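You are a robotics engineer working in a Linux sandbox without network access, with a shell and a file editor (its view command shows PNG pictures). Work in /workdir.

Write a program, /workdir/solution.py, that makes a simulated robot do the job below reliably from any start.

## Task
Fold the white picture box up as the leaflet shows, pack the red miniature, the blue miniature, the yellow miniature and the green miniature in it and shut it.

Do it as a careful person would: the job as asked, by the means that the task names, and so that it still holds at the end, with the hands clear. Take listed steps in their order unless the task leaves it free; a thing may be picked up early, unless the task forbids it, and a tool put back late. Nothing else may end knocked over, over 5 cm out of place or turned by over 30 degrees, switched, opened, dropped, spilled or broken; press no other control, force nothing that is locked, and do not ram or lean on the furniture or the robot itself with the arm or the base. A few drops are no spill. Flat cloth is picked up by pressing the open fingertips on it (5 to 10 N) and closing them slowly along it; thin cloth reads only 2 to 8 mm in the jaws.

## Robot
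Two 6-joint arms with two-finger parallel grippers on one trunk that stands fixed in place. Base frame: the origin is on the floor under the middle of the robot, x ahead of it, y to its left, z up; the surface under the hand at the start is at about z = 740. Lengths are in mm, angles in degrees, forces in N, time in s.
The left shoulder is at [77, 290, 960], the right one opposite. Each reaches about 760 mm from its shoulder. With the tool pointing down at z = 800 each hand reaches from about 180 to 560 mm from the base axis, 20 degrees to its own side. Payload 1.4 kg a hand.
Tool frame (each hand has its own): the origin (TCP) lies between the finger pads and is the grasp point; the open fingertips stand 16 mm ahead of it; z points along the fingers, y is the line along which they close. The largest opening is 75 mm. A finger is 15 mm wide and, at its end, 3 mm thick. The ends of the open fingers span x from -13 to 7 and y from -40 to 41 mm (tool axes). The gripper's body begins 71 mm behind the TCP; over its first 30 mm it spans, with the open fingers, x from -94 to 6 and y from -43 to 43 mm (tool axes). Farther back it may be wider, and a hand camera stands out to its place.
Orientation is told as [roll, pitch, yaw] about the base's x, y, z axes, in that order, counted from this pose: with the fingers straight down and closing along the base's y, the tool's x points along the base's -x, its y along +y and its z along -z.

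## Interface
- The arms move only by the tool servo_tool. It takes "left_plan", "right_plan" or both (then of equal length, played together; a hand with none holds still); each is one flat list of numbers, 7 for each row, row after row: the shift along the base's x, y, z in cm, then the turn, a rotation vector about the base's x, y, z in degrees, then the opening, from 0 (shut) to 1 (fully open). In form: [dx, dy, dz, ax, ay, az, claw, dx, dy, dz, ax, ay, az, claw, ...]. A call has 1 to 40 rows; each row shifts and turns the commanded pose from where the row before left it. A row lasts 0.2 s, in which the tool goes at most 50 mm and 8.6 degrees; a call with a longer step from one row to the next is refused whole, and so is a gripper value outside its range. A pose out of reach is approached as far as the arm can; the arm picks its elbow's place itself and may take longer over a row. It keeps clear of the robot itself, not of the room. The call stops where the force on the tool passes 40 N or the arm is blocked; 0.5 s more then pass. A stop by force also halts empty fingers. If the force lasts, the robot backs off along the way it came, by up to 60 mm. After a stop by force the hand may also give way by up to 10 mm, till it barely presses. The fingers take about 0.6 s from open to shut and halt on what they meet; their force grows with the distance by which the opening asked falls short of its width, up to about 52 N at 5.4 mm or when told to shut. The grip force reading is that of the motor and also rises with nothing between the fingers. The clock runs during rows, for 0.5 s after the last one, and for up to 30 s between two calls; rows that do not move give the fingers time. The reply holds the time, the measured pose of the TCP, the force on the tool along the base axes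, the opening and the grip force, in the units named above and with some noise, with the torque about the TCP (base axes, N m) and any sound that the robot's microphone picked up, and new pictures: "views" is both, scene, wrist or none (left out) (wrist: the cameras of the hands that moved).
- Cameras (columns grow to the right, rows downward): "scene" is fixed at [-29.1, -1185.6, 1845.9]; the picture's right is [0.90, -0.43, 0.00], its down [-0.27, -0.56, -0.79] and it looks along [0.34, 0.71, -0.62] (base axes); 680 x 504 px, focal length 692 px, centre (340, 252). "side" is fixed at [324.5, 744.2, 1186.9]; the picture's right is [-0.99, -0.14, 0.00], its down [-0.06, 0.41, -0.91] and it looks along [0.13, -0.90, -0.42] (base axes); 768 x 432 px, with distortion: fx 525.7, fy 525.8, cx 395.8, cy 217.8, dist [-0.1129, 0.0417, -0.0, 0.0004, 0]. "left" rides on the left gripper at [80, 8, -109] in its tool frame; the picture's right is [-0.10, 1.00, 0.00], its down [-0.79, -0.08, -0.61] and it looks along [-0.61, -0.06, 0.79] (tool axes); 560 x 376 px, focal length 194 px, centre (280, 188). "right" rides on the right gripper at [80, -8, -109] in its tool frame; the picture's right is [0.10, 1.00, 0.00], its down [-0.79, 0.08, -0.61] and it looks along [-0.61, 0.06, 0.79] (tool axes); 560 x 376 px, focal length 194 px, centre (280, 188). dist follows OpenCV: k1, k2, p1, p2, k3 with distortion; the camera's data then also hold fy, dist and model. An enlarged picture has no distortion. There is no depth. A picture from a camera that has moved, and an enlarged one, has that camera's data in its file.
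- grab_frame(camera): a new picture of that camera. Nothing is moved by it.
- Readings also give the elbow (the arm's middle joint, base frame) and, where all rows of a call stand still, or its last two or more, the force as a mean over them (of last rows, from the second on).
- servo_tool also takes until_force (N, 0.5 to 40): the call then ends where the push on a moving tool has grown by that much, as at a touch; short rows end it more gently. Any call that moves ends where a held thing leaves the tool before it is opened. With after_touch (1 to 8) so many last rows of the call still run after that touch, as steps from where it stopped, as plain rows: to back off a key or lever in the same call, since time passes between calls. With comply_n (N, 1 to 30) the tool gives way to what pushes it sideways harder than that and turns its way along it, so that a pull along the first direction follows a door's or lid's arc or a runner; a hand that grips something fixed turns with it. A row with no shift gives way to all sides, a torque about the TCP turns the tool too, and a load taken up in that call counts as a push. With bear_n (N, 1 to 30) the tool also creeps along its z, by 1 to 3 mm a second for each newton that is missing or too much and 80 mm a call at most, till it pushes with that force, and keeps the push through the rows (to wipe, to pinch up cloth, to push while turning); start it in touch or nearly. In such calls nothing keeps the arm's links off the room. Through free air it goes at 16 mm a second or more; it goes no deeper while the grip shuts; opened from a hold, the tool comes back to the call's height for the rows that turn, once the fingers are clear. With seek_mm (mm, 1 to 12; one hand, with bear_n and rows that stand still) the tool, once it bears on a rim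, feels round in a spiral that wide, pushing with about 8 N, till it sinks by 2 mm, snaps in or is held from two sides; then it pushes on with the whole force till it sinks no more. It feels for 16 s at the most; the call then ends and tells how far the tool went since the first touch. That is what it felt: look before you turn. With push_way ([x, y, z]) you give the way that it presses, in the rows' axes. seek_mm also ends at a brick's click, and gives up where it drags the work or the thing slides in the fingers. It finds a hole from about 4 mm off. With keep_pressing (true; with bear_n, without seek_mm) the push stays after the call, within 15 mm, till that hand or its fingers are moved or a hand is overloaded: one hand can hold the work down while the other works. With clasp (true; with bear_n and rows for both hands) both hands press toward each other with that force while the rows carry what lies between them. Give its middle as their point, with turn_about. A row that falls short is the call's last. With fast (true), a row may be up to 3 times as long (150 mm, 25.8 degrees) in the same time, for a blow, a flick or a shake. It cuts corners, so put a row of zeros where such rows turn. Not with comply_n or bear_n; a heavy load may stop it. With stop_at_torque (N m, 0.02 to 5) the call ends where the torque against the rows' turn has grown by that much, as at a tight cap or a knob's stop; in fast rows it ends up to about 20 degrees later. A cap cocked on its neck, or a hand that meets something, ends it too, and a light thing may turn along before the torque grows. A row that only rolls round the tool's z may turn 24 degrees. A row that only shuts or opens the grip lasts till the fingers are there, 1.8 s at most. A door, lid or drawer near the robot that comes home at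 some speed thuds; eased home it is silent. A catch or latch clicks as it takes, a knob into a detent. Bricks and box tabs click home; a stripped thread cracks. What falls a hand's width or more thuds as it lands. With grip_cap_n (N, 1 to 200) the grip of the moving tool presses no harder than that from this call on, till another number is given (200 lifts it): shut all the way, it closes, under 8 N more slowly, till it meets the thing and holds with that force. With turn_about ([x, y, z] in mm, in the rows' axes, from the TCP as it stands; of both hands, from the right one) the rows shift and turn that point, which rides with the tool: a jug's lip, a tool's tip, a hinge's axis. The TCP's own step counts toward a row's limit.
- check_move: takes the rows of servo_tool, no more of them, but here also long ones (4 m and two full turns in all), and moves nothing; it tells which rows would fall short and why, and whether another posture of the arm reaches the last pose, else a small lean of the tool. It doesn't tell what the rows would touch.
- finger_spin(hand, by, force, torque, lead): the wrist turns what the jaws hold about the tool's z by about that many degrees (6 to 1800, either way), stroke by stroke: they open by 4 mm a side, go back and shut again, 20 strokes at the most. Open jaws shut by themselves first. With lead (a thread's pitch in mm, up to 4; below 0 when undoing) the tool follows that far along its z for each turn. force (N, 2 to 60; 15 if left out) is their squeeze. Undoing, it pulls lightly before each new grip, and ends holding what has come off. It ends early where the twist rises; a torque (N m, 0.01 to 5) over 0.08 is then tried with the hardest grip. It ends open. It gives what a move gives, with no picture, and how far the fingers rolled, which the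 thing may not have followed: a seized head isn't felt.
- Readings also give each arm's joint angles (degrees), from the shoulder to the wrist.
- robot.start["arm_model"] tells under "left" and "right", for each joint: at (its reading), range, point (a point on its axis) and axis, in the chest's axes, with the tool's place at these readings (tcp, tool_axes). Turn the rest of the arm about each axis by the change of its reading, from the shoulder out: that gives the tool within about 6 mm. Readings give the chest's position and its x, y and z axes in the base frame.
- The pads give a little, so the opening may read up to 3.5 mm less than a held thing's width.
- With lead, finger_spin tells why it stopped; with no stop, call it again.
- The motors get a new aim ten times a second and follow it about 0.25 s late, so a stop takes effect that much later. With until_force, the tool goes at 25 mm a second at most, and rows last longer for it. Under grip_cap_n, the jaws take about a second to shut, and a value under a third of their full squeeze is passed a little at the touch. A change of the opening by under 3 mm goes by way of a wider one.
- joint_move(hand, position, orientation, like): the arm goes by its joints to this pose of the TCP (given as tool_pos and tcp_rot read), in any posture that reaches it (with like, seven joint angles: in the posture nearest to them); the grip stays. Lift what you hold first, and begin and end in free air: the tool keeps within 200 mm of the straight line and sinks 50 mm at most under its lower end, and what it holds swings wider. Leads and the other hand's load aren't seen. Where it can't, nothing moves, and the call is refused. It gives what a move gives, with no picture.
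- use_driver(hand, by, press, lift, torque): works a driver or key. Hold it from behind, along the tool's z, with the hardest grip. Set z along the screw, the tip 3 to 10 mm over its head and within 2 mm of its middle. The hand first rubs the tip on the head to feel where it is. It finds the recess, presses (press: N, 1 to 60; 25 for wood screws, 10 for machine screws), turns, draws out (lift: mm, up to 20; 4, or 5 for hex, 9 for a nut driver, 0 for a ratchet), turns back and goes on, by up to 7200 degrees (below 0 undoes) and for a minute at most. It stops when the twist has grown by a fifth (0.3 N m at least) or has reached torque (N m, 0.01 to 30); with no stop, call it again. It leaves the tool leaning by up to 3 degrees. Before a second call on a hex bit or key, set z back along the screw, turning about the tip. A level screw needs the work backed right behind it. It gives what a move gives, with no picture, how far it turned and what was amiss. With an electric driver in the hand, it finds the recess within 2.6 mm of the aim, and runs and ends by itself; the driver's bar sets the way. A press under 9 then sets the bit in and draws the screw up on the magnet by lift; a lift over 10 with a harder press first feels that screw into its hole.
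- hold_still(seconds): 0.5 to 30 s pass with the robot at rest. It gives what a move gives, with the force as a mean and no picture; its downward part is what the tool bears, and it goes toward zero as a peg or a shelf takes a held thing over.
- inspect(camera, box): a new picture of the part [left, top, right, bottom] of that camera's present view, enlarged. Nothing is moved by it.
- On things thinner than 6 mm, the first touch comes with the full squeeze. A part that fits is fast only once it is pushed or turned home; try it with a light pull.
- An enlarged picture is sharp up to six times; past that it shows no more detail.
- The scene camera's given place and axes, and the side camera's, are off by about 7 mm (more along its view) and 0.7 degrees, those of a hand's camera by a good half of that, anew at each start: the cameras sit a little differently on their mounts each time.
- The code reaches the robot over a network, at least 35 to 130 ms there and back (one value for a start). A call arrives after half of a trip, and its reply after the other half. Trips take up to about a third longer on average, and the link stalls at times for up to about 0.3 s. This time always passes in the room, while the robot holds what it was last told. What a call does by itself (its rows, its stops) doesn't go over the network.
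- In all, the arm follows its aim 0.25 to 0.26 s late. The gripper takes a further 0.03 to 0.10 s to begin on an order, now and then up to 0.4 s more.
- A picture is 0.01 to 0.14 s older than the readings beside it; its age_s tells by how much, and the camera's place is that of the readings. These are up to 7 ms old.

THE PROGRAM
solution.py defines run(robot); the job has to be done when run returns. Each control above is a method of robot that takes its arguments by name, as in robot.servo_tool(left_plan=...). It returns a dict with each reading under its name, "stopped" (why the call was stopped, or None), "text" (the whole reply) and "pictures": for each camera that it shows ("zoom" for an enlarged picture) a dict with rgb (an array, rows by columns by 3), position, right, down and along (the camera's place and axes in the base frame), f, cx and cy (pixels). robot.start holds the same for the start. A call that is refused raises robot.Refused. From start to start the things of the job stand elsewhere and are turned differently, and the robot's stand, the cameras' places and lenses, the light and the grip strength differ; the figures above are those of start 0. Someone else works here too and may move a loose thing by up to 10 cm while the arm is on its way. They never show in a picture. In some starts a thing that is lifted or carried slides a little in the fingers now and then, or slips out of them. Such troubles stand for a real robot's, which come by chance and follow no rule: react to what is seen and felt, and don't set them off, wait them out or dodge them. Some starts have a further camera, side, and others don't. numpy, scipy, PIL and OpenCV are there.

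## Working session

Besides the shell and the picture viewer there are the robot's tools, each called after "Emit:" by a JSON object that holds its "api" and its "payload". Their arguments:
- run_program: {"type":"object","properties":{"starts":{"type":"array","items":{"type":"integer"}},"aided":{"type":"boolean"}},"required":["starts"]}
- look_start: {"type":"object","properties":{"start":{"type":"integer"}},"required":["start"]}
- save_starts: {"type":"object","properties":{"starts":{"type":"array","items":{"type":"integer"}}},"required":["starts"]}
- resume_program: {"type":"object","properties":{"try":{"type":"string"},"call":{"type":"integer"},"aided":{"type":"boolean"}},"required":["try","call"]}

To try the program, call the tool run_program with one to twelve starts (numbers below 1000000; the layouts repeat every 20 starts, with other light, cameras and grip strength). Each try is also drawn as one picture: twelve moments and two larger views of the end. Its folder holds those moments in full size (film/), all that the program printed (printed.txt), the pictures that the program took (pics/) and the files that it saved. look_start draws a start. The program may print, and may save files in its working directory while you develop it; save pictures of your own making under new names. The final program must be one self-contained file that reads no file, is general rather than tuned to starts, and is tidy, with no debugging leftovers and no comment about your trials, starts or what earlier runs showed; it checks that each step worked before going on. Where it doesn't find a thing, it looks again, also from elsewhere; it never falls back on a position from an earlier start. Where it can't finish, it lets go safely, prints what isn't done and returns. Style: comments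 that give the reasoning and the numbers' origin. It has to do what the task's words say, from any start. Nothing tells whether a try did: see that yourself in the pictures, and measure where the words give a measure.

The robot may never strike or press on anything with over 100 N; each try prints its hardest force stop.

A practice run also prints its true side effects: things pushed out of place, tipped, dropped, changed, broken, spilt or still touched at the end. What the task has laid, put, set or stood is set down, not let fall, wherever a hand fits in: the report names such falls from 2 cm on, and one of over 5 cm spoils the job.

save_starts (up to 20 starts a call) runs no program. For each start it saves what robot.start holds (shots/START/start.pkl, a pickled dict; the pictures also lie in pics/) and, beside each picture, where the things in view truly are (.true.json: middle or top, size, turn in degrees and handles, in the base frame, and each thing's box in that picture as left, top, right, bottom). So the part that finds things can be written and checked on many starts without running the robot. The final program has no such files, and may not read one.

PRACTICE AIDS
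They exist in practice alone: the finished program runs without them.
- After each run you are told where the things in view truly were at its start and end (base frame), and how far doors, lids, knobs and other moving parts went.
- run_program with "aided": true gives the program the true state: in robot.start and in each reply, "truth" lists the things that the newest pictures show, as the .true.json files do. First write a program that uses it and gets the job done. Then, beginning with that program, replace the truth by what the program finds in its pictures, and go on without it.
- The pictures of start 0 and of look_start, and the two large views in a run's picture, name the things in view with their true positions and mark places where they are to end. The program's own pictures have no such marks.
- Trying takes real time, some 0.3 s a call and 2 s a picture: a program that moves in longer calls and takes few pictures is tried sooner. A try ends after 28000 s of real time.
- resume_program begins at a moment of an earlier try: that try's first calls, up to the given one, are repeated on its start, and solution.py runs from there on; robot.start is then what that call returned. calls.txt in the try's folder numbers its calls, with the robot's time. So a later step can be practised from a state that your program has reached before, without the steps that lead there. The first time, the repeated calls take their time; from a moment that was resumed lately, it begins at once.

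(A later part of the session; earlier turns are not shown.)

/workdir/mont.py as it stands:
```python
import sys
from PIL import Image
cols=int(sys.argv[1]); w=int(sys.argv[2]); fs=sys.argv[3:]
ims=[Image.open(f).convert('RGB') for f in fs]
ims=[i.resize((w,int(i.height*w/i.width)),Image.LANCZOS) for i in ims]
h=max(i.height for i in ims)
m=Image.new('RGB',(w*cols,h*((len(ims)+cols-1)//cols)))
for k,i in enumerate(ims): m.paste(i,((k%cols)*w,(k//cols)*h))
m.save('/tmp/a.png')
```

```bash
cd /workdir && sed -n 345,410p src/job.py; cat src/eye.py src/find.py
```

```text
    def fold_far_side(self):
        self.crease('side+', 0, 72, (20, 22), 0)

    def fold_near_side(self):
        self.crease('side-', 0, 72, (20, 22), 0)

    def sweep(self, arm, name, final):
        i = BLANK.names.index(name)
        side, end = np.sign(BLANK.outline[i][0, 0]), np.sign(BLANK.pivot[i, 1])
        R = self.stance(arm, 0, -55)
        if side > 0:
            R = turn(0, -10, 0) @ R
        def spot(angle, height=0):
            return self.on(name, (side * 108, end * 126, -6), **{name: angle}) + UP * height
        start = self.angle(name) - 30
        self.travel(arm, spot(start, 45), R, claw=0)
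        self.look(arm)
        arm.settle().to(spot(start), step=8)
        for angle in np.arange(start + 12, final, 12):
            arm.to(spot(angle), step=8)
        arm.to(spot(final)).go()
        for _ in range(3):
            self.note(name, arm)
            arm.to(push=np.clip(arm.push + 0.8 * arm.lack(SHUT_TIP), -4, 4)).wait(2).go()
        self.rig.reply = self.robot.hold_still(seconds=10)
        self.note(name, arm)
        arm.to(spot(120), step=8).to(spot(95), step=8).to(spot(70), step=8).to(spot(70, 50), step=15).go()
        self.eye.expect(10, **{name: 0.6 * final})
        self.look(arm)

    def tuck(self, arm, name):
        final = 153
        for _ in range(4):
            if self.angle(name) > 86:
                return
            self.sweep(arm, name, final)
            final = min(175, final + (92 - self.angle(name)) / 0.6)

    def fold_ears(self):
        self.slide(362, 0, 2)
        for arm, holder, y, pair in ((self.left, self.right, -150, 'ear'), (self.right, self.left, 140, 'heel')):
            self.park(arm)
            self.press({holder: (0, y)}, 20)
            for name in (pair + '+', pair + '-'):
                self.tuck(arm, name)
            self.lift(holder)
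            self.rise(arm)
            self.rig.go()

    def wall_grip(self, arm, name, y, height, lean, angle=None):
        side, angle = 1 if name.endswith('+') else -1, angle or self.angle(name)
        return (self.on(name, (side * (91.5 + height), y - arm.own * (14 - height) * sin(lean), CARD / 2), **{name: angle}),
                self.heading() @ turn(0, side * (90 - angle), 0) @ self.heading().T @ self.stance(arm, lean, 90))

    def roll_front(self):
        arm, holder = self.left, self.right
        def pose(front, top, inner, tilt, opening=0):
            return (self.on('inner', (-15, np.interp(front, (20, 70), (168, 161)), -1), front=front, top=top, inner=inner),
                    self.heading() @ turn(-tilt, 0, 0) @ DOWN, vec(0, -opening / 2, 16))
        def grip(height, angle=None):
            return self.wall_grip(holder, 'side-', -50, height, 25, angle)
        back = self.heading() @ vec(0, 35, 0)
        place, R, point = pose(4, 0, 0, 55)
        self.gather({arm: (place + back + UP * 25, R, point, 0), holder: (*grip(55), SHUT_TIP, 36)})
        self.look(arm, holder)
        place = pose(4, 0, 0, 55)[0]


FINGER_APEX = vec(6.0, 39.0, 13.5)
LOCAL = vec(0.12, 0.2, 0.25, 0.25, 0.25, 0.2)


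def hand_parts(opening):
    parts = []
    for side in (1, -1):
        y = opening / 2
        parts.append(vec((6, y, 16), (-6, y, 16), (6, y + 3, 16), (-6, y + 3, 16), (6, y + 9, -15), (-30, y + 9, -15),
                         (6, y, -15), (-30, y, -15)) * vec(1, side, 1))
        parts.append(vec((6, y + 9, -15), (-30, y + 9, -15), (6, y, -15), (-30, y, -15), (6, y + 30, -60),
                         (-95, y + 30, -62), (6, y, -62), (-95, y, -62)) * vec(1, side, 1))
    wide = max(45, opening / 2 + 32)
    parts.append(np.array([(x, y, z) for x in (8, -95) for y in (wide, -wide) for z in (-58, -100)], float))
    return parts


def tube(a, b, radius):
    return np.array([end + radius * d for end in (a, b) for d in np.vstack([np.eye(3), -np.eye(3)]) * 1.3])


class Tracker:
    def __init__(self, rig):
        self.rig = rig
        hand = [1.2, 1.2, 1.2, 2.5, 2.5, 2.5] + [0.3] * 12 + [*LOCAL] + [4.0] * 3 + [0.4] * 3
        self.P = np.diag(vec(10, 10, 3, 3, *[0.2] * 15, *hand, *hand) ** 2)
        self.x = np.zeros(len(self.P))
        self.box, self.angles = self.x[:4], self.x[4:19]
        self.first, self.seen_at, self.mount = {}, {}, {}
        for k, arm in enumerate((rig.left, rig.right)):
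            self.first[arm] = 19 + 30 * k
            self.seen_at[arm] = arm.q
            p, R = arm.reading()
            view = View(rig.reply['pictures'][arm.name])
            self.mount[arm] = R.T @ (view.eye - p), R.T @ view.R
            arm.error = lambda q, arm=arm: self.basis(arm, q) @ self.x[self.first[arm]:self.first[arm] + 24]

    def kinship(self, arm, q):
        return np.exp(-np.linalg.norm(q - self.seen_at[arm]) / 40)

    def basis(self, arm, q):
        a = np.radians(2 * q)
        return np.hstack([np.eye(6), np.diag(np.sin(a)), np.diag(np.cos(a)), np.eye(6) * self.kinship(arm, q)])

    def camera_in_tool(self, arm):
        off = self.x[self.first[arm] + 24:self.first[arm] + 30]
        return self.mount[arm][0] + off[:3], turn(off[3:]) @ self.mount[arm][1]

    def aim(self, view, arm, q):
        p, R, axes, points = arm.chain.frames(arm.true(q))
        eye, Rc = self.camera_in_tool(arm)
        view.eye, view.R = p + R @ eye, R @ Rc
        moves = np.zeros((6, len(self.x)))
        k = self.first[arm]
        moves[:, k:k + 24] = np.vstack([np.radians(np.cross(axes, view.eye - points).T), axes.T]) @ self.basis(arm, q)
        moves[:3, k + 24:k + 27] = moves[3:, k + 27:k + 30] = R
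        return moves

    def cover(self, view, arm):
        for other in self.first:
            p, R, _, joints = other.chain.frames(other.true(other.joints()))
            parts = [part @ R.T + p for part in hand_parts(other.opening())]
            if other is not arm:
                parts += [tube(p + R @ vec(-45, 0, -100), joints[4], 35), tube(joints[4], joints[3], 35),
                          tube(joints[3], joints[2], 35), tube(p + R @ vec(0, 0, -120), p + R @ vec(90, 0, -115), 20)]
            for part in parts:
                part = part[(part - view.eye) @ view.R[:, 2] > 5]
                if len(part) > 2:
                    uv = np.clip(view.project(part), -5000, 5000).astype(np.int32)
                    cv2.fillConvexPoly(view.free, cv2.convexHull(uv), 0)
        view.free = cv2.erode(view.free, np.ones((9, 9), np.uint8))

    def forget(self, index, sd, value=None):
        self.P[index, :] = self.P[:, index] = 0
        self.P[index, index] = sd ** 2
        if value is not None:
            self.x[index] = value

    def expect(self, sd, **angles):
        for name, value in angles.items():
            self.forget(4 + BLANK.names.index(name), sd, value)

    def loosen(self, mm, degrees):
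        self.P[[0, 1, 3], [0, 1, 3]] += vec(mm, mm, degrees) ** 2
        hinges = 4 + np.flatnonzero(self.doubts() < 2)
        self.P[hinges, hinges] += 0.7 ** 2

    def frames(self):
        return BLANK.frames(self.box, self.angles)

    def take(self, arm, picture):
        q = arm.joints()
        local = np.arange(18, 24) + self.first[arm]
        keep = 0.9 * self.kinship(arm, q)
        self.x[local] *= keep
        self.P[local, :] *= keep
        self.P[:, local] *= keep
        self.P[local, local] += (1 - keep ** 2) * LOCAL ** 2
        self.seen_at[arm] = q
        view = View(picture)
        self.aim(view, arm, q)
        self.cover(view, arm)
        return view, arm, q

    def doubts(self):
        return np.sqrt(np.diag(self.P)[4:19])

    def equations(self, shot, R, t, sigma, panels):
        view = shot[0]
        camera = self.aim(*shot)
        keep, points, slope, miss, trust, size = view.edges(R, t, sigma, panels)
        J = -np.c_[slope, np.radians(np.cross(points - view.eye, slope))] @ camera
        J[:, :3] = slope
        J[:, 3] = np.radians(np.cross(points - t[0], slope)[:, 2])
        axes, pivots = np.einsum('kij,kj->ki', R, BLANK.axis), np.einsum('kij,kj->ki', R, BLANK.pivot) + t
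        lever = np.cross(points[:, None] - pivots, slope[:, None])
        J[:, 4:19] = np.radians((lever * axes).sum(2)) * BLANK.moves[BLANK.owner[keep]]
        return J, miss, trust * size

    def anneal(self, shots, before, prior, widest, panels=None):
        for sigma in [s for s in (14, 10, 7, 5, 3.5, 2.5, 1.7, 1.2, 0.8) if s <= widest for _ in range(2)]:
            R, t = self.frames()
            J, miss, trust = (np.concatenate(v) for v in zip(*[self.equations(s, R, t, sigma, panels) for s in shots]))
            weighted = J.T * trust / (1.5 * sigma) ** 2
            H = weighted @ J + prior
            self.x += np.linalg.solve(H, weighted @ miss - prior @ (self.x - before))
        return H, trust

    def support(self, shots, angles, panels):
        R, t = BLANK.frames(self.box, angles)
        edges = [view.edges(R, t, 1.7, panels) for view, _, _ in shots]
        return sum(((trust - 0.35) * size).sum() for *_, trust, size in edges)

    def scan(self, shots, unsure):
        beam = [(0.0, self.angles.copy())]
        for i, doubt in zip(np.flatnonzero(unsure), self.doubts()[unsure]):
            later = unsure & BLANK.moves[:, i] & (np.arange(len(unsure)) > i)
            panels = BLANK.moves[:, i] & ~BLANK.moves[:, later].any(1)
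            out = np.cross(UP, BLANK.axis[i])[:2]
            reach = np.abs((BLANK.spot[panels[BLANK.owner]] - BLANK.pivot[i, :2]) @ out).max()
            tries = []
            for score, angles in beam:
                for off in np.arange(-3 * doubt, 3 * doubt, np.degrees(2.5 / max(reach, 20))):
                    bent = angles.copy()
                    bent[i] += off
                    if bent[i] > -15:
                        tries.append((score + self.support(shots, bent, panels) - (off / doubt) ** 2, bent))
            beam = sorted(tries, key=lambda entry: -entry[0])[:10 if later.any() else 1]
        self.angles[:] = beam[0][1]

    def fit(self, shots, widest):
        before, prior = self.x.copy(), np.linalg.inv(self.P)
        unsure = self.doubts() > 4
        H, trust = self.anneal(shots, before, prior, widest, ~BLANK.moves[:, unsure].any(1))
        if unsure.any():
            self.scan(shots, unsure)
            H, trust = self.anneal(shots, before, prior, 2.5)
        self.P = np.linalg.inv(H)
        return (trust > 0.4).sum(), len(trust)

    def see_fingers(self, arm, views):
        view = copy.copy(views[0])
        bright = np.max([v.rgb[..., 1] for v in views], 0).astype(np.float32)
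        k = self.first[arm] + 24
        for side in (1, -1):
            apex = FINGER_APEX * vec(1, side, 1)
            view.eye, view.R = self.camera_in_tool(arm)
            guess = view.project(apex)
            left, top = guess.astype(int) - 22
            patch = cv2.resize(bright[top:top + 50, left:left + 45], None, fx=4, fy=4, interpolation=cv2.INTER_CUBIC)
            dark = patch < np.percentile(patch, (3, 60)).mean()
            _, labels, stats, _ = cv2.connectedComponentsWithStats(dark.astype(np.uint8))
            rows, columns = np.nonzero(labels == 1 + np.argmax(stats[1:, cv2.CC_STAT_AREA]))
            found = vec(columns[rows < rows.min() + 12].mean(), rows.min()) / 4 - 0.375 + (left, top)
            slope = np.array([view.project(apex + d) - guess for d in np.eye(3)]).T
            J = np.zeros((2, len(self.x)))
            J[:, k:k + 6] = -np.c_[slope, np.radians(np.cross(apex - view.eye, slope))]
            gain = self.P @ J.T @ np.linalg.inv(J @ self.P @ J.T + 0.3 ** 2 * np.eye(2))
            self.x += gain @ (found - guess)
            self.P -= gain @ J @ self.P


COLOURS = ('red', 'blue', 'yellow', 'green')
MINI = vec(70, 50, 16)
BOARD_TOP = TABLE + 6


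def votes(view, thing):
    level = np.log(view.smooth + 8)
    red, blue = level[..., 0] - level[..., 1], level[..., 2] - level[..., 1]
    if thing == 'card':
        lit = view.smooth[..., 1] > 70
        return np.where(red < -0.06, -1, np.where(lit, 1, -0.2)).astype(np.float32) * view.free
    match = {'red': (red > 0.45) & (red + blue > 0.2),
             'blue': (blue > 0.18) & (blue - red > 0.4),
             'yellow': (blue < -0.45) & (np.abs(red - 0.12) < 0.22),
             'green': (red < -0.33) & (blue < -0.24) & (red + blue < -0.68)}[thing]
    whole = cv2.morphologyEx(match.astype(np.uint8), cv2.MORPH_CLOSE, np.ones((5, 5), np.uint8))
    return (whole * 2.0 - 1).astype(np.float32) * view.free


def silhouette(view, solids, shrink=1):
    inside = np.zeros(view.free[::shrink, ::shrink].shape, np.uint8)
    for corners in solids:
        if ((corners - view.eye) @ view.R[:, 2]).min() > 10:
            cv2.fillConvexPoly(inside, cv2.convexHull((view.project(corners) * 16 / shrink).astype(np.int32)), 1, shift=4)
    return inside > 0


def climb(score, pose, step):
    best = score(pose)
    for _ in range(4):
        moves = [way * sign for way in np.diag(step) for sign in (1, -1)]
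        while True:
            value, k = max((score(pose + move), k) for k, move in enumerate(moves))
            if value <= best:
                break
            best, pose = value, pose + moves[k]
        step = step / 2
    return best, pose


def find_box(views, angles, around, spread):
    R, t = BLANK.frames(vec(0, 0, 0, 0), angles)
    panels = [np.c_[o, np.full(len(o), CARD / 2)] @ R[i].T + t[i] for i, o in enumerate(BLANK.outline)]
    panels = [p for p in panels if np.ptp(p, axis=0).max() > 100]
    cards = [votes(view, 'card')[::3, ::3] * (np.linalg.norm(view.eye - (*around[:2], TABLE)) / view.f) ** 2 for view in views]

    def score(pose):
        heading = turn(0, 0, pose[2])
        solids = [p @ heading.T + (*pose[:2], TABLE) for p in panels]
        return sum(card[silhouette(view, solids, 3)].sum() for view, card in zip(views, cards))
    step = vec(30, 30, 12)
    grid = np.stack(np.meshgrid(*[np.arange(-(s // d), s // d + 1) * d for s, d in zip(spread, step)]), -1)
    likely = sorted(grid.reshape(-1, 3) + around, key=score)[-4:]
    return max((climb(score, pose, step / 2) for pose in likely), key=lambda found: found[0])[1]


def mini_corners(pose):
    corners = np.array([(x, y, z) for x in (-.5, .5) for y in (-.5, .5) for z in (0, 1)]) * MINI
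    return corners @ turn(0, 0, pose[3]).T + pose[:3]


def find_mini(view, colour, floor=BOARD_TOP):
    vote = votes(view, colour)
    _, _, stats, middles = cv2.connectedComponentsWithStats((vote > 0).astype(np.uint8))
    for k in 1 + np.argsort(-stats[1:, cv2.CC_STAT_AREA])[:6]:
        ray = view.R @ vec(*(middles[k] - view.centre) / view.f, 1)
        x, y, _ = view.eye + ray * (floor + 12 - view.eye[2]) / min(ray[2], -0.01)
        if not (200 < x < 780 and abs(y) < 550):
            continue
        def outline(pose):
            return silhouette(view, [mini_corners(vec(*pose[:2], floor, pose[2]))])
        if not 0.4 < stats[k, cv2.CC_STAT_AREA] / max(1, outline((x, y, 0)).sum()) < 1.7:
            continue
        best, pose = max((climb(lambda pose: vote[outline(pose)].sum(), vec(x, y, yaw), vec(4, 4, 8)) for yaw in (-40, 0, 40)),
                         key=lambda found: found[0])
        if best > 0.4 * outline(pose).sum():
            return vec(*pose[:2], floor, pose[2])
    return None
```

```bash
cd /workdir && cat src/box.py src/dev.py; cat src/x.py; cat lg last; cat /tmp/h.py
```

```text
TABLE = 740.0
CARD = 2.8


def mirrored(half):
    return half + [(-x, y) for x, y in half[::-1]]


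def flipped(outline, side):
    return [(side * x, y) for x, y in outline]


def blank_panels():
    panels = [('base', None, (0, 0), (0, 1), mirrored([(91.5, -96.5), (91.5, 96.5)])),
              ('front', 'base', (0, 96.5), (0, 1), mirrored([(92.5, 96.5), (92.5, 135.7)])),
              ('top', 'front', (0, 135.7), (0, 1), mirrored([(88.3, 135.7), (88.3, 142.6)])),
              ('inner', 'top', (0, 142.6), (0, 1),
               mirrored([(88.3, 142.6), (85.5, 179), (67.5, 179), (65.5, 182), (34.5, 182), (32.5, 179)])),
              ('back', 'base', (0, -96.5), (0, -1), mirrored([(91.5, -135.5), (91.5, -96.5)])),
              ('lid', 'back', (0, -135.5), (0, -1), mirrored([(87.5, -318.4), (87.5, -135.5)])),
              ('flap', 'lid', (0, -318.4), (0, -1), mirrored([(70.5, -351), (82, -318.4)]))]
    for side, mark in ((1, '+'), (-1, '-')):
        panels += [
            ('side' + mark, 'base', (side * 91.5, 0), (side, 0),
             flipped([(91.5, -93.5), (130.5, -93.5), (130.5, 93.5), (91.5, 93.5)], side)),
            ('ear' + mark, 'side' + mark, (0, 93.5), (0, 1),
             flipped([(94.5, 93.5), (128.5, 93.5), (128.5, 123.5), (118.5, 143.5), (94.5, 143.5)], side)),
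            ('heel' + mark, 'side' + mark, (0, -93.5), (0, -1),
             flipped([(94.5, -93.5), (128.5, -93.5), (128.5, -120), (118.5, -140), (94.5, -140)], side)),
            ('wing' + mark, 'lid', (side * 87.5, 0), (side, 0),
             flipped([(87.5, -142), (95, -144.2), (103, -150.8), (111, -161.5), (118, -176), (118, -302),
                      (87.5, -313)], side))]
    return panels


class Blank:
    def __init__(self):
        panels = blank_panels()
        self.names = [p[0] for p in panels]
        self.parent = [self.names.index(p[1]) if p[1] else -1 for p in panels]
        self.pivot = np.array([[*p[2], CARD / 2] for p in panels])
        self.axis = np.array([[p[3][1], -p[3][0], 0] for p in panels], float)
        self.outline = []
        for p in panels:
            o = np.array(p[4], float)
            self.outline.append(o if cv2.contourArea(o.astype(np.float32), True) > 0 else o[::-1])
        self.moves = np.eye(len(panels), dtype=bool)
        for i, parent in enumerate(self.parent):
            if parent >= 0:
                self.moves[i] |= self.moves[parent]
        self.moves[:, 0] = False
        rims = [(i, o) for i, o in enumerate(self.outline)]
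        rims += [(0, vec((x - 18, 87.7), (x - 18, 92.3), (x + 18, 92.3), (x + 18, 87.7))) for x in (-50, 50)]
        owner, spot, along = [], [], []
        for i, o in rims:
            for a, b in zip(o, np.roll(o, -1, 0)):
                n = max(1, round(np.linalg.norm(b - a) / 4))
                way = (b - a) / np.linalg.norm(b - a)
                for s in (np.arange(n) + 0.5) / n:
                    beyond = a + (b - a) * s + vec(way[1], -way[0]) * 1.2
                    if not any(self.covers(k, beyond[None])[0] for k in range(len(panels)) if k != i):
                        owner.append(i), spot.append(a + (b - a) * s), along.append([*way, 0])
        self.cut = len(owner)
        self.hinge = []
        for i, o in list(enumerate(self.outline))[1:]:
            axis = self.axis[i, :2]
            run = o @ axis
            root = run[np.argsort((o - self.pivot[i, :2]) @ (-axis[1], axis[0]))[:2]]
            for s in np.arange(root.min() + 3, root.max(), 6):
                owner.append(self.parent[i]), spot.append(self.pivot[i, :2] + axis * s), along.append([*axis, 0])
                self.hinge.append(i)
        self.owner, self.spot, self.along = np.array(owner), np.array(spot), np.array(along)
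        self.dots = []
        for i, o in enumerate(self.outline):
            low, high = o.min(0) + 0.1, o.max(0) - 0.1
            x, y = np.meshgrid(*[np.linspace(a, b, int((b - a) / 18) + 2) for a, b in zip(low, high)])
            dots = np.c_[x.ravel(), y.ravel(), np.full(x.size, CARD / 2)]
            self.dots.append(dots[self.covers(i, dots[:, :2])])

    def covers(self, i, xy):
        a = self.outline[i]
        b = np.roll(a, -1, 0)
        x, y = xy[:, :1], xy[:, 1:2]
        crosses = (a[:, 1] > y) != (b[:, 1] > y)
        at = a[:, 0] + (y - a[:, 1]) * (b[:, 0] - a[:, 0]) / (b[:, 1] - a[:, 1] + 1e-9)
        return (crosses & (x < at)).sum(1) % 2 == 1

    def frames(self, pose, angles):
        R, t = np.empty((len(self.names), 3, 3)), np.empty((len(self.names), 3))
        R[0], t[0] = turn(0, 0, pose[3]), pose[:3]
        for i in range(1, len(self.names)):
            k = self.parent[i]
            R[i] = R[k] @ turn(self.axis[i] * angles[i])
            t[i] = t[k] + (R[k] - R[i]) @ self.pivot[i]
        return R, t

    def rim(self, R, t, eye):
        inside = np.einsum('kji,kj->ki', R, eye - t)[:, 2] > CARD / 2
        o, cut = self.owner, np.arange(len(self.owner)) < self.cut
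        points = np.einsum('nij,nj->ni', R[o], np.c_[self.spot, np.full(len(o), CARD / 2)]) + t[o]
        along = np.einsum('nij,nj->ni', R[o], self.along)
        band = np.where(cut, (np.cross(along, R[o, :, 2]) * (eye - points)).sum(1), 0)
        face = np.where(inside[o], 1, -1)[:, None]
        points[cut] += (R[o, :, 2] * face)[cut] * CARD / 2
        a, b = R[o[~cut], :, 2], R[self.hinge, :, 2]
        bend = (a * b).sum(1)
        valley = inside[o[~cut]] & inside[self.hinge]
        points[~cut] += (a + b) * np.where(valley, 1 / np.maximum(1 + bend, 0.5), -0.8)[:, None] * CARD / 2
        return points, along * face, band, np.r_[cut[cut], bend < 0.85]

    def hidden(self, R, t, eye, points, owner):
        out = np.zeros(len(points), bool)
        for i in range(len(self.names)):
            a, b = R[i].T @ (eye - t[i]), (points - t[i]) @ R[i]
            s = (CARD / 2 - a[2]) / (b[:, 2] - a[2] + 1e-9)
            some = (s > 0) & (s < 1) & (owner != i) & ~out
            out[some] = self.covers(i, a[:2] + (b[some, :2] - a[:2]) * s[some, None])
        return out


BLANK = Blank()


class View:
    def __init__(self, picture):
        self.rgb = picture['rgb']
        self.eye = np.array(picture['position'], float)
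        self.R = Rotation.from_matrix(np.c_[picture['right'], picture['down'], picture['along']]).as_matrix()
        self.f, self.centre = picture['f'], vec(picture['cx'] - 0.5, picture['cy'] - 0.5)
        self.smooth = cv2.GaussianBlur(self.rgb.astype(np.float32), (0, 0), 0.7)
        self.free = np.ones(self.rgb.shape[:2], np.uint8)

    def project(self, points):
        c = (np.asarray(points) - self.eye) @ self.R
        return c[..., :2] / np.maximum(c[..., 2:], 1e-3) * self.f + self.centre

    def sample(self, image, uv):
        uv = np.clip(uv, -10, 10000).astype(np.float32)
        return cv2.remap(image, uv[..., 0], uv[..., 1], cv2.INTER_LINEAR, borderMode=cv2.BORDER_REPLICATE)

    def shows(self, uv):
        h, w = self.free.shape
        ok = (uv > 2).all(1) & (uv[:, 0] < w - 3) & (uv[:, 1] < h - 3)
        ok[ok] = self.free[uv[ok, 1].astype(int), uv[ok, 0].astype(int)] > 0
        return ok

    def edges(self, R, t, sigma, panels=None):
        points, along, band, sharp = BLANK.rim(R, t, self.eye)
        uv = self.project(points)
        cut = np.arange(len(uv)) < BLANK.cut
        keep = np.flatnonzero(self.shows(uv) & sharp & (True if panels is None else panels[BLANK.owner]))
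        keep = keep[~BLANK.hidden(R, t, self.eye, points[keep], np.where(cut, BLANK.owner, -1)[keep])]
        if not len(keep):
            return keep, np.zeros((0, 3)), np.zeros((0, 3)), np.zeros(0), np.zeros(0), np.zeros(0)
        points, uv = points[keep], uv[keep]
        run = self.project(points + along[keep]) - uv
        length = np.linalg.norm(run, axis=1)
        out = np.c_[-run[:, 1], run[:, 0]] / length[:, None]
        reach = int(2.5 * sigma + 3) * 2
        steps = np.arange(-reach - 4, reach + 5) / 2
        line = self.sample(self.smooth, uv[:, None] + out[:, None] * steps[:, None])
        fall = line[:, 2:-6] - line[:, 6:-2]
        level = np.maximum(line[:, :-8], line[:, 8:]).mean(2) + 15
        wide = band[keep] * CARD * self.f / ((points - self.eye) ** 2).sum(1) > 0.8
        drop = np.sqrt((fall ** 2).mean(2))
        flat = cut[keep] & (points[:, 2] < TABLE + 9)
        drop[flat] = fall[flat, :, 0]
        drop[wide] = fall[wide, :, 2]
        peak = (drop >= np.roll(drop, 1, 1)) & (drop > np.roll(drop, -1, 1))
        peak[:, [0, -1]] = False
        bend = np.minimum(np.roll(drop, 1, 1) + np.roll(drop, -1, 1) - 2 * drop, -1e-3)
        place = steps[4:-4] - np.clip((np.roll(drop, -1, 1) - np.roll(drop, 1, 1)) / (2 * bend), -.5, .5) / 2
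        strength = np.clip((drop / level - 0.05) / 0.12, 0, 1) * peak
        weight = strength * np.exp(-0.5 * (place / sigma) ** 2)
        total = weight.sum(1)
        miss = (weight * place).sum(1) / (total + 1e-9)
        c = (points - self.eye) @ self.R
        slope = np.c_[out, -(out * c[:, :2]).sum(1) / c[:, 2]] * (self.f / c[:, 2:]) @ self.R.T
        return keep, points, slope, miss, total / (total + 0.3), np.minimum(1, length * 2)


import pickle,builtins,os,traceback
DRY=os.getcwd().startswith('/tmp/dry')
ASSIST=True
LOG=open('log.txt','w')
def log(*a): builtins.print(*a,file=LOG,flush=True)
def f1(v,f='%.1f'): return '('+' '.join(f%x for x in np.ravel(v))+')'
TN={'left side':'side+','right side':'side-','left front ear':'ear+','right front ear':'ear-','left back ear':'heel+','right back ear':'heel-','front wall':'front','wall top':'top','inner wall':'inner','back wall':'back','lid':'lid','left lid wing':'wing+','right lid wing':'wing-','lid flap':'flap'}
def tr(r): return {t['name'].replace('white picture box','').strip():t for t in r.get('truth',[])}
def tangs(r): return {TN[k]:v['now'] for k,v in tr(r).items() if 'now' in v and k in TN}
def save(n,rgb): cv2.imwrite(n+'.jpg',rgb[...,::-1],[cv2.IMWRITE_JPEG_QUALITY,92])
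def draw(v,R,t):
    im=v.rgb.copy(); keep,P,sl,miss,w,_=v.edges(R,t,1)
    for u,ww in zip(v.project(P),w): cv2.circle(im,tuple(int(x) for x in np.round(u)),1,(255,0,0) if ww<.4 else (0,0,255),-1)
    return im
class Spy:
    def __init__(s,robot,start,n): s.r,s.start,s.n,s.Refused=robot,start,n,robot.Refused; s.fresh={}; s.truth={}; s.box=None; s.things={}
    def __getattr__(s,k):
        def call(**a):
            r=getattr(s.r,k)(**a); s.n+=1; s.truth.update(tangs(r)); s.fresh.update(tangs(r)); s.things.update(tr(r))
            if '' in tr(r): t=tr(r)['']; s.box=vec(*t['centre'],(t['yaw']+360)%360-180,t['tilt'])
            for l in r['text'].split('\n'):
                if l and not l.startswith(('time','left_','right_','chest','left joints','right joints','stops so far')) and k in('servo_tool','hold_still'): log('  >>',s.n,l.replace('stopped in ','').replace('; the commanded pose is now the measured one','').replace('out of reach, approached as far as the arm can','OOR')[:130])
            return r
        return call
class Dev(Job):
    n=0; rec=[]
    def local(s,P): return s.heading().T@(P-s.box[:3])
    def look(s,*arms,widest=7):
        if DRY: return [View(s.robot.start['pictures'][a.name]) for a in arms]
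        s.robot.fresh={}
        return Job.look(s,*arms,widest=widest)
    def refresh(s):
        for c in ('scene','side'):
            if c in s.robot.start['pictures']: s.robot.inspect(camera=c,box=[20,20,660,420])
    def looked(s,shots,q):
        e=s.eye
        if q==0:
            s.before=e.x.copy(),e.P.copy(),[e.seen_at[a] for a in(s.left,s.right)]
            if (e.doubts()>4).any(): s.refresh()
            return
        T=s.robot.fresh; bad={k:s.angle(k)-v for k,v in T.items() if abs(s.angle(k)-v)>3.5}
        off=s.box[[0,1,3]]-s.robot.box[[0,1,3]]; s.off=off if s.off is None else s.off
        s.rec.append(dict(shots=[(v.rgb,v.free,a.name,qq,a.slip.copy(),v.f,v.centre) for v,a,qq in shots],before=s.before,x=e.x.copy(),truth=dict(T),box=s.robot.box,things=dict(s.robot.things),n=s.n))
        for v,a,_ in shots: save('v%03d'%s.n,draw(v,*e.frames())); s.n+=1
        new={k:v for k,v in T.items() if abs(v-s.last.get(k,0))>2.5}; s.last.update(new)
        log('v%03d'%(s.n-1),'#%d'%s.robot.n,''.join(a.name[0] for _,a,_ in shots),'%d/%d'%q,f1(s.box[[0,1,3]],'%.0f'),'off',f1(off,'%.0f'),' '.join('%s=%.0f'%kv for kv in new.items()),'ERR '*bool(bad)+' '.join('%s%+.0f'%kv for kv in bad.items()))
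        worst={k:T[k] for k,v in bad.items() if abs(v)>9}
        if ASSIST and (worst or np.abs(off-s.off).max()>9):
            log('  ASSIST'); e.x[:],e.P[:]=s.before[:2]; e.expect(1,**T); s.box[[0,1,3]]=s.robot.box[[0,1,3]]+s.off; e.fit(shots,5)
    def tmini(s,colour):
        t=s.robot.things[colour+' miniature']; return vec(*t['centre'][:2],t['centre'][2]-8,t['yaw']%180-90)
    def find_mini(s,view,colour):
        if DRY: return s.tmini(colour)
        p=Job.find_mini(s,view,colour); log('    ',colour,None if p is None else f1(p-s.tmini(colour),'%.0f')); return p
    def stowed(s,colour,view):
        if DRY: return
        t=s.tmini(colour); b=s.robot.box; p=find_mini(view,colour,TABLE+CARD)
        log('     in box',f1(turn(0,0,-b[3])@(t[:3]-vec(*b[:2],740)),'%.0f'),'%.0f'%(t[3]-b[3]),'seen',None if p is None else f1(s.local(p[:3]),'%.0f'))
    def note(s,name,arm=None,keep=False):
        arm=arm or s.left
        s.robot.fresh={}; R=s.rig.reply
        for c in (arm.name,'side','scene'):
            if c in s.robot.start['pictures'] and any(n not in s.robot.fresh for n in name.split()): r=s.robot.inspect(camera=c,box=[20,20,540,360])
        p,Rr=arm.pose(); gp,gR=arm.goal()
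        log('   ',' '.join('%s=%.0f%s'%(n,s.robot.truth.get(n,-99),'?'*(n not in s.robot.fresh)) for n in name.split()),'o%.1f/%.1f g%.0f'%(arm.opening(),arm.claw,arm.grip()),'e',f1(s.heading().T@(p+Rr@SHUT_TIP-gp-gR@SHUT_TIP),'%.0f'),'push',f1(arm.push,'%.0f'),'F',f1(R[arm.name+'_force'],'%.0f'))
    def routed(s,route,path):
        if route.most<0: log('ROUTE',route.arm.name,'%.0f'%route.most,len(path),[f.line[:60] for f in traceback.extract_stack()[-5:-2]][-2:])
    def trace(s,arm,force=0): DRY or builtins.print(' F'+f1(arm.force(),'%.0f') if force else ' %s%.0f/g%.0f'%(arm.name[0],arm.opening(),arm.grip()),file=LOG,end='')
    def probe(s,hand,tag=''):
        if DRY: return
        arm=hand.arm; e=s.eye; x,P,seen=e.x.copy(),e.P.copy(),dict(e.seen_at)
        pic=s.robot.grab_frame(camera=arm.name)['pictures'][arm.name]
        shot=e.take(arm,pic); k=np.arange(18,24)+e.first[arm]; e.P[k,k]+=1.5**2; e.expect(.3,**s.robot.truth)
        e.P[:4,:]=e.P[:,:4]=0; e.P[range(4),range(4)]=1e-4
        q=e.fit([shot],10); p,R=arm.pose(); o=arm.opening(); loc=lambda P:((s.local(P)-hand.hinge)@hand.out,s.local(P)[2])
        log('   ',tag,'%s=%.0f'%(hand.name,s.robot.truth.get(hand.name,-99)),'A'+f1(loc(p+R@hand.anchor(o))),'B'+f1(loc(p+R@hand.anchor(-o))),'%d/%d'%q,'o%.1f/%.1f g%.0f'%(o,arm.claw,arm.grip()))
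        e.x[:]=x; e.P[:]=P; e.seen_at=seen
    def shot(s,cam='scene',at=(0,0,20),w=110):
        if DRY: return
        if cam in('left','right'): box=[100,20,460,300]
        else:
            u=View(s.robot.start['pictures'][cam]).project(s.place(*at)); box=[int(max(0,u[0]-w)),int(max(0,u[1]-w*.7)),int(u[0]+w),int(u[1]+w*.7)]
        r=s.robot.inspect(camera=cam,box=box); save('v%03d'%s.n,r['pictures']['zoom']['rgb']); log('v%03d'%s.n,'zoom',cam); s.n+=1
    def state(s):
        e=s.eye
        return dict(start=s.robot.start,n=s.robot.n,truth=s.robot.truth,tbox=s.robot.box,things=s.robot.things,reply={k:v for k,v in s.rig.reply.items() if k!='pictures'},x=e.x,P=e.P,seen=[e.seen_at[a] for a in(s.left,s.right)],
            arms=[{k:getattr(a,k) for k in('command','q','push','claw','slip','rows')} for a in(s.left,s.right)],job={k:v for k,v in s.__dict__.items() if k not in('robot','rig','left','right','eye','box','n','last','before')})
    def restore(s,c):
        e=s.eye; e.x[:]=c['x']; e.P[:]=c['P']; s.rig.reply=c['reply']; s.robot.truth,s.robot.box,s.robot.things=c['truth'],c['tbox'],c['things']; s.__dict__.update(c['job'])
        for a,q,d in zip((s.left,s.right),c['seen'],c['arms']): e.seen_at[a]=q; a.__dict__.update(d)
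WORST={}; GAP=45; JOB=[]
def planned(rig,arm,q,aim):
    if not DRY: return
    o=rig.left if arm is rig.right else rig.right; b=arm.chain.balls(q,arm.claw); c=arm.chain.balls(aim,arm.claw)[:20]; c=c[c[:,2]-c[:,3]<880]
    where=tuple(f.line[:70] for f in traceback.extract_stack() if f.filename.endswith('solution.py') and f.name not in('planned','add','to','swing','run','travel','rise','route'))
    for k,v,lim in(('gap',gap(b,o.chain.balls(o.q,o.claw)),GAP),('stand',(c[:,0]-c[:,3]).min(initial=999),160)):
        if v<lim and v<WORST.get((k,arm.name,where),999): WORST[k,arm.name,where]=v
Rig.planned=planned
def board(start):
    t=tr(start); m=np.array([v['centre'][:2] for k,v in t.items() if 'miniature' in k and 'goal' not in k])
    c=m.mean(0); u=np.linalg.svd(m-c)[2][0]; u*=np.sign(u[1])
    return np.array([c+u*k-vec(u[1],-u[0])*42.5 for k in np.linspace(-165,165,67)])
def run(robot):
    c=pickle.load(open(RESUME,'rb')) if RESUME else None
    if DRY and c: robot.r.update(c['reply'])
    spy=Spy(robot,c['start'] if c else robot.start,c['n'] if c else 0); s=Dev(spy); s.off=None; s.last={}; JOB.append(s)
    s.board=board(spy.start); spy.things.update(tr(spy.start))
    if c: s.restore(c)
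    else:
        t=tr(robot.start)['']; s.box[:]=*t['centre'][:2],740,(t['yaw']+360)%360-180
    try:
        for step in TODO or STEPS:
            log('==',step,'#%d'%spy.n); pickle.dump(s.state(),open('ck_%s.pkl'%step,'wb')); getattr(s,step)(); s.rig.go()
        pickle.dump(s.state(),open('ck_end.pkl','wb'))
    except Exception as e: log('CRASH',repr(e)); [log('  at',f.name,f.line[:90]) for f in traceback.extract_tb(e.__traceback__)[1:4]]
    for k,v in WORST.items(): log('WARN',k,'%.0f'%v)
    log('== end #%d'%spy.n); pickle.dump(s.rec,open('rec.pkl','wb'))
def pre(self):
    self.eye.expect(8, back=45, lid=15); self.stand_back(); self.look(self.right,self.left)
Dev.pre=pre
#!/bin/bash
cd /workdir; cut -c1-190 $(./last $1)/log.txt | tail -n ${2:-200}
#!/bin/bash
ls -d /workdir/runs/*_start$1 | tail -1
import pickle,sys,os,numpy as np,runpy
os.makedirs('/tmp/dry',exist_ok=True); os.chdir('/tmp/dry')
src=''.join(open('/workdir/src/%s.py'%n).read() for n in('arm','box','eye','find','job'))
exec(src)
np.set_printoptions(precision=1,suppress=True,linewidth=160)
class Rb:
    def __init__(s,n=4): s.start=pickle.load(open('/workdir/shots/%d/start.pkl'%n,'rb'))
def job(x=345,y=0,n=4):
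    j=Job(Rb(n)); j.box[:]=x,y,740,0; return j
def cq(a): return a.chain.solve(*a.command,a.q)
def cloud(R,t,names=None):
    P=[];N=[]
    for i,n in enumerate(BLANK.names):
        if names and n not in names: continue
        o=BLANK.outline[i]; lo,hi=o.min(0),o.max(0)
        g=np.array([(x,y) for x in np.linspace(lo[0]+.1,hi[0]-.1,int((hi[0]-lo[0])/4)+2) for y in np.linspace(lo[1]+.1,hi[1]-.1,int((hi[1]-lo[1])/4)+2)])
        g=g[BLANK.covers(i,g)]; P.append(np.c_[g,np.full(len(g),1.4)]@R[i].T+t[i]); N+=[n]*len(g)
    return np.vstack(P),np.array(N)
def near(balls,P,N,skip=()):
    d=np.linalg.norm(balls[:,None,:3]-P,axis=2)-balls[:,3:]
    d[list(skip)]=999
    i,k=np.unravel_index(d.argmin(),d.shape); return '%.0f(b%d,%s)'%(d[i,k],i,N[k])
def angs(**k): return np.array([k.get(n.replace('+','P').replace('-','M'),k.get(n.rstrip('+-'),0)) for n in BLANK.names],float)
import glob
def load(run):
    d=sorted(glob.glob('/workdir/runs/%s*'%run))[-1]; recs=pickle.load(open(d+'/rec.pkl','rb'))
    st=pickle.load(open(sorted(glob.glob(d+'/ck_*.pkl'))[0],'rb'))['start']
    class R: start=st
    return Job(R),recs
def shots_of(j,r,after=True):
    e=j.eye; e.x[:],e.P[:]=r['before'][:2]
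    for a,q in zip((j.left,j.right),r['before'][2]): e.seen_at[a]=q
    if after: e.x[:]=r['x']
    out=[]
    for rgb,free,name,q,slip,f,c in r['shots']:
        a=getattr(j,name); a.slip=slip; v=View(dict(rgb=rgb,position=[0,0,0],right=[1,0,0],down=[0,1,0],along=[0,0,1],f=f,cx=c[0]+.5,cy=c[1]+.5)); v.free=free; e.aim(v,a,q); out.append((v,a,q))
    return out
```

```bash
cd /workdir && ./mk 4 070 pack bring shut; sed -n 325,346p src/job.py
```

```text
resume try 070_start4 call 507
dry ok
        self.rig.go()
        self.eye.expect(8, **{hand.name: 80})

    def crease(self, name, middle, apart, leans, y):
        for _ in range(10):
            angle = self.angle(name)
            if angle > 74:
                return
            self.slide(338, y, 12) if name.endswith('+') else self.slide(362, y, 2)
            if angle < 16 and name == 'side-':
                self.prise()
            elif angle < 16:
                self.lever(Pinch(self, self.left, name, middle + apart, leans[0]),
                           Pinch(self, self.right, name, middle - apart, leans[1]))
            else:
                self.park(self.right)
                (self.lever if angle < 33 else self.overfold)(Pinch(self, self.left, name, middle + 30, 20))
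            self.look(self.left, widest=10)
        raise Trouble('the %s does not stay up' % name)

    def fold_far_side(self):
        self.crease('side+', 0, 72, (20, 22), 0)
```

Emit:
{"api": "resume_program", "payload": {"try": "070_start4", "call": 507, "aided": true}}

```text
start 4: the program ran to its end; ended at 982 s after 57 calls; force stops 0; side effects: flat box flap is still touched; picture: runs/071_start4/film.png
truly, at the start (base frame, mm): white picture box middle [328.0, 4.0, 741.0], turned 170.0 degrees; red miniature middle [573.0, -113.0, 754.0], turned 85.0 degrees; white picture box inside top [327.0, 3.0, 743.0], turned 170.0 degrees; blue miniature middle [585.0, -31.0, 754.0], turned 80.0 degrees; yellow miniature middle [596.0, 50.0, 754.0], turned 83.0 degrees; green miniature middle [607.0, 131.0, 754.0], turned 79.0 degrees; white picture box back wall middle [308.0, -110.0, 741.0], turned to -0.0 degrees (shut 90.0, open 0.0); white picture box inner wall middle [355.0, 164.0, 741.0], turned to 0.0 degrees (shut 90.0, open 0.0); white picture box wall top middle [351.0, 142.0, 741.0], turned to 0.0 degrees (shut 90.0, open 0.0); white picture box front wall middle [347.0, 119.0, 741.0], turned to -0.0 degrees (shut 90.0, open 0.0); white picture box left back ear middle [417.0, -128.0, 741.0], turned to 0.0 degrees (shut 90.0, open 0.0); white picture box lid middle [289.0, -220.0, 741.0], turned to 0.0 degrees (shut 90.0, open 0.0); white picture box right back ear middle [199.0, -91.0, 741.0], turned to 0.0 degrees (shut 90.0, open 0.0); white picture box right front ear middle [238.0, 139.0, 741.0], turned to 0.0 degrees (shut 90.0, open 0.0); white picture box left front ear middle [457.0, 101.0, 741.0], turned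 to 0.0 degrees (shut 90.0, open 0.0); white picture box left lid wing middle [389.0, -239.0, 741.0], turned to 0.0 degrees (shut 90.0, open 0.0)
truly, at the end (base frame, mm): white picture box middle [367.0, 27.0, 741.0], turned 178.0 degrees; red miniature middle [573.0, -113.0, 754.0], turned 85.0 degrees; white picture box inside top [367.0, 25.0, 743.0], turned 178.0 degrees; blue miniature middle [585.0, -31.0, 754.0], turned 80.0 degrees; yellow miniature middle [596.0, 50.0, 754.0], turned 83.0 degrees; green miniature middle [607.0, 131.0, 754.0], turned 79.0 degrees; white picture box lid flap middle [370.0, 102.0, 856.0], turned to 54.8 degrees (shut 90.0, open 0.0); white picture box lid middle [366.0, 7.0, 822.0], turned to 70.2 degrees (shut 90.0, open 0.0); white picture box wall top middle [371.0, 120.0, 781.0], turned to 84.8 degrees (shut 90.0, open 0.0); white picture box inner wall middle [371.0, 117.0, 762.0], turned to 94.1 degrees (shut 90.0, open 0.0); white picture box right lid wing middle [279.0, 20.0, 810.0], turned to 86.7 degrees (shut 90.0, open 0.0); white picture box front wall middle [371.0, 124.0, 761.0], turned to 89.2 degrees (shut 90.0, open 0.0); white picture box left lid wing middle [455.0, 13.0, 810.0], turned to 86.9 degrees (shut 90.0, open 0.0); white picture box right front ear middle [303.0, 123.0, 761.0], turned to 89.5 degrees (shut 90.0, open 0.0); white picture box back wall middle [363.0, -72.0, 761.0], turned to 82.8 degrees (shut 90.0, open 0.0); white picture box right side middle [275.0, 30.0, 761.0], turned to 88.6 degrees (shut 90.0, open 0.0)
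truly, parts that move: white picture box back wall turns from 90 (shut) to 0 (open) degrees: -0 at the start, -0 to 90.7 on the way, 82.8 at the end; white picture box inner wall turns from 90 (shut) to 0 (open) degrees: 0 at the start, 0 to 95.3 on the way, 94.1 at the end; white picture box wall top turns from 90 (shut) to 0 (open) degrees: 0 at the start, 0 to 87.7 on the way, 84.8 at the end; white picture box front wall turns from 90 (shut) to 0 (open) degrees: -0 at the start, -0 to 90.6 on the way, 89.2 at the end; white picture box left back ear turns from 90 (shut) to 0 (open) degrees: 0 at the start, 0 to 87 on the way, 86.9 at the end; white picture box lid turns from 90 (shut) to 0 (open) degrees: 0 at the start, 0 to 79.5 on the way, 70.2 at the end; white picture box right back ear turns from 90 (shut) to 0 (open) degrees: 0 at the start, 0 to 90.8 on the way, 90.6 at the end; white picture box right front ear turns from 90 (shut) to 0 (open) degrees: 0 at the start, 0 to 90 on the way, 89.5 at the end
```

```bash
cd /workdir && ./lg 4; ls runs/071_start4/*.jpg
```

```text
== bring #507
v000 #510 l 261/378 (333 18 20) off (-3 6 3) top=86 inner=93 front=89 ear-=90 side-=89 flap=65 side+=89 wing-=86 lid=13 heel-=91 
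v002 #515 lr 439/764 (362 18 -0) off (-4 8 2)  ERR flap-6
== shut #515
v004 #519 lr 455/587 (364 22 -1) off (-2 12 1) wing+=87 back=35 ERR flap-4
    back=91 lid=51 flap=65 wing+=87 wing-=86 o0.0/0.0 g41 e (-1 2 -0) push (0 2 -2) F (-3 -2 2)
    back=91 lid=59 flap=65 wing+=87 wing-=86 o0.0/0.0 g42 e (-0 2 -1) push (0 1 -2) F (-6 -3 1)
    back=91 lid=66 flap=65 wing+=87 wing-=86 o0.0/0.0 g42 e (-1 1 -1) push (0 1 -2) F (-6 -4 2)
    back=91 lid=72 flap=65 wing+=87 wing-=86 o0.0/0.0 g41 e (-1 1 -3) push (0 1 -2) F (-7 -5 2)
    back=91 lid=73 flap=65 wing+=87 wing-=86 o0.0/0.0 g41 e (-1 -1 0) push (0 1 -2) F (-6 -5 4)
v005 zoom side
    back=91 lid=73 flap=68 o6.5/8.0 g0 e (2 3 -4) push (0 0 -10) F (1 1 6)
    back=91 lid=74 flap=66 o8.2/8.0 g2 e (2 10 -10) push (0 0 -13) F (-0 1 8)
    back=91 lid=73 flap=72 o7.9/8.0 g2 e (1 10 -9) push (0 0 -16) F (2 4 10)
    back=91 lid=72 flap=81 o7.7/8.0 g1 e (1 9 -8) push (0 0 -18) F (-1 4 14)
v006 zoom side
v007 zoom left
    back=91 lid=72 flap=81 wing+=87 wing-=86 o0.0/0.0 g41 e (-1 -3 8) push (0 1 -4) F (-4 -5 10)
    back=90 lid=80 flap=88 wing+=87 wing-=87 o0.0/0.0 g42 e (1 -4 1) push (0 1 -6) F (0 -3 8)
    back=91 lid=79 flap=88 wing+=87 wing-=87 o0.0/0.0 g42 e (1 -5 5) push (0 1 -8) F (-0 -3 14)
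    back=91 lid=79 flap=88 wing+=87 wing-=87 o0.0/0.0 g42 e (1 -6 7) push (0 1 -10) F (-3 -5 17)
v008 zoom side
    back=91 lid=79 flap=87 wing+=87 wing-=86 o0.0/0.0 g41 e (-2 -9 8) push (0 0 -20) F (-1 -4 28)
    back=91 lid=79 flap=85 wing+=87 wing-=86 o0.0/0.0 g42 e (-2 -8 8) push (0 0 -20) F (-1 -4 28)
v009 zoom side
v011 #561 rl 315/652 (365 24 -1) off (-2 -3 1) flap=55 lid=71 back=83 ERR flap+33 lid+16 front-4 back+15
  ASSIST
    back=83 lid=70 flap=55 wing+=87 wing-=87 o0.0/0.0 g42 e (-1 1 0) push (0 0 0) F (0 -0 -2)
v012 zoom side
== end #564
runs/071_start4/v000.jpg
runs/071_start4/v001.jpg
runs/071_start4/v002.jpg
runs/071_start4/v003.jpg
runs/071_start4/v004.jpg
runs/071_start4/v005.jpg
runs/071_start4/v006.jpg
runs/071_start4/v007.jpg
runs/071_start4/v008.jpg
runs/071_start4/v009.jpg
runs/071_start4/v010.jpg
runs/071_start4/v011.jpg
runs/071_start4/v012.jpg
```

```bash
cd /workdir && cd runs/071_start4 && python3 ../../mont.py 3 560 v005.jpg v006.jpg v007.jpg v008.jpg v009.jpg v012.jpg
```

```text
(no output)
```

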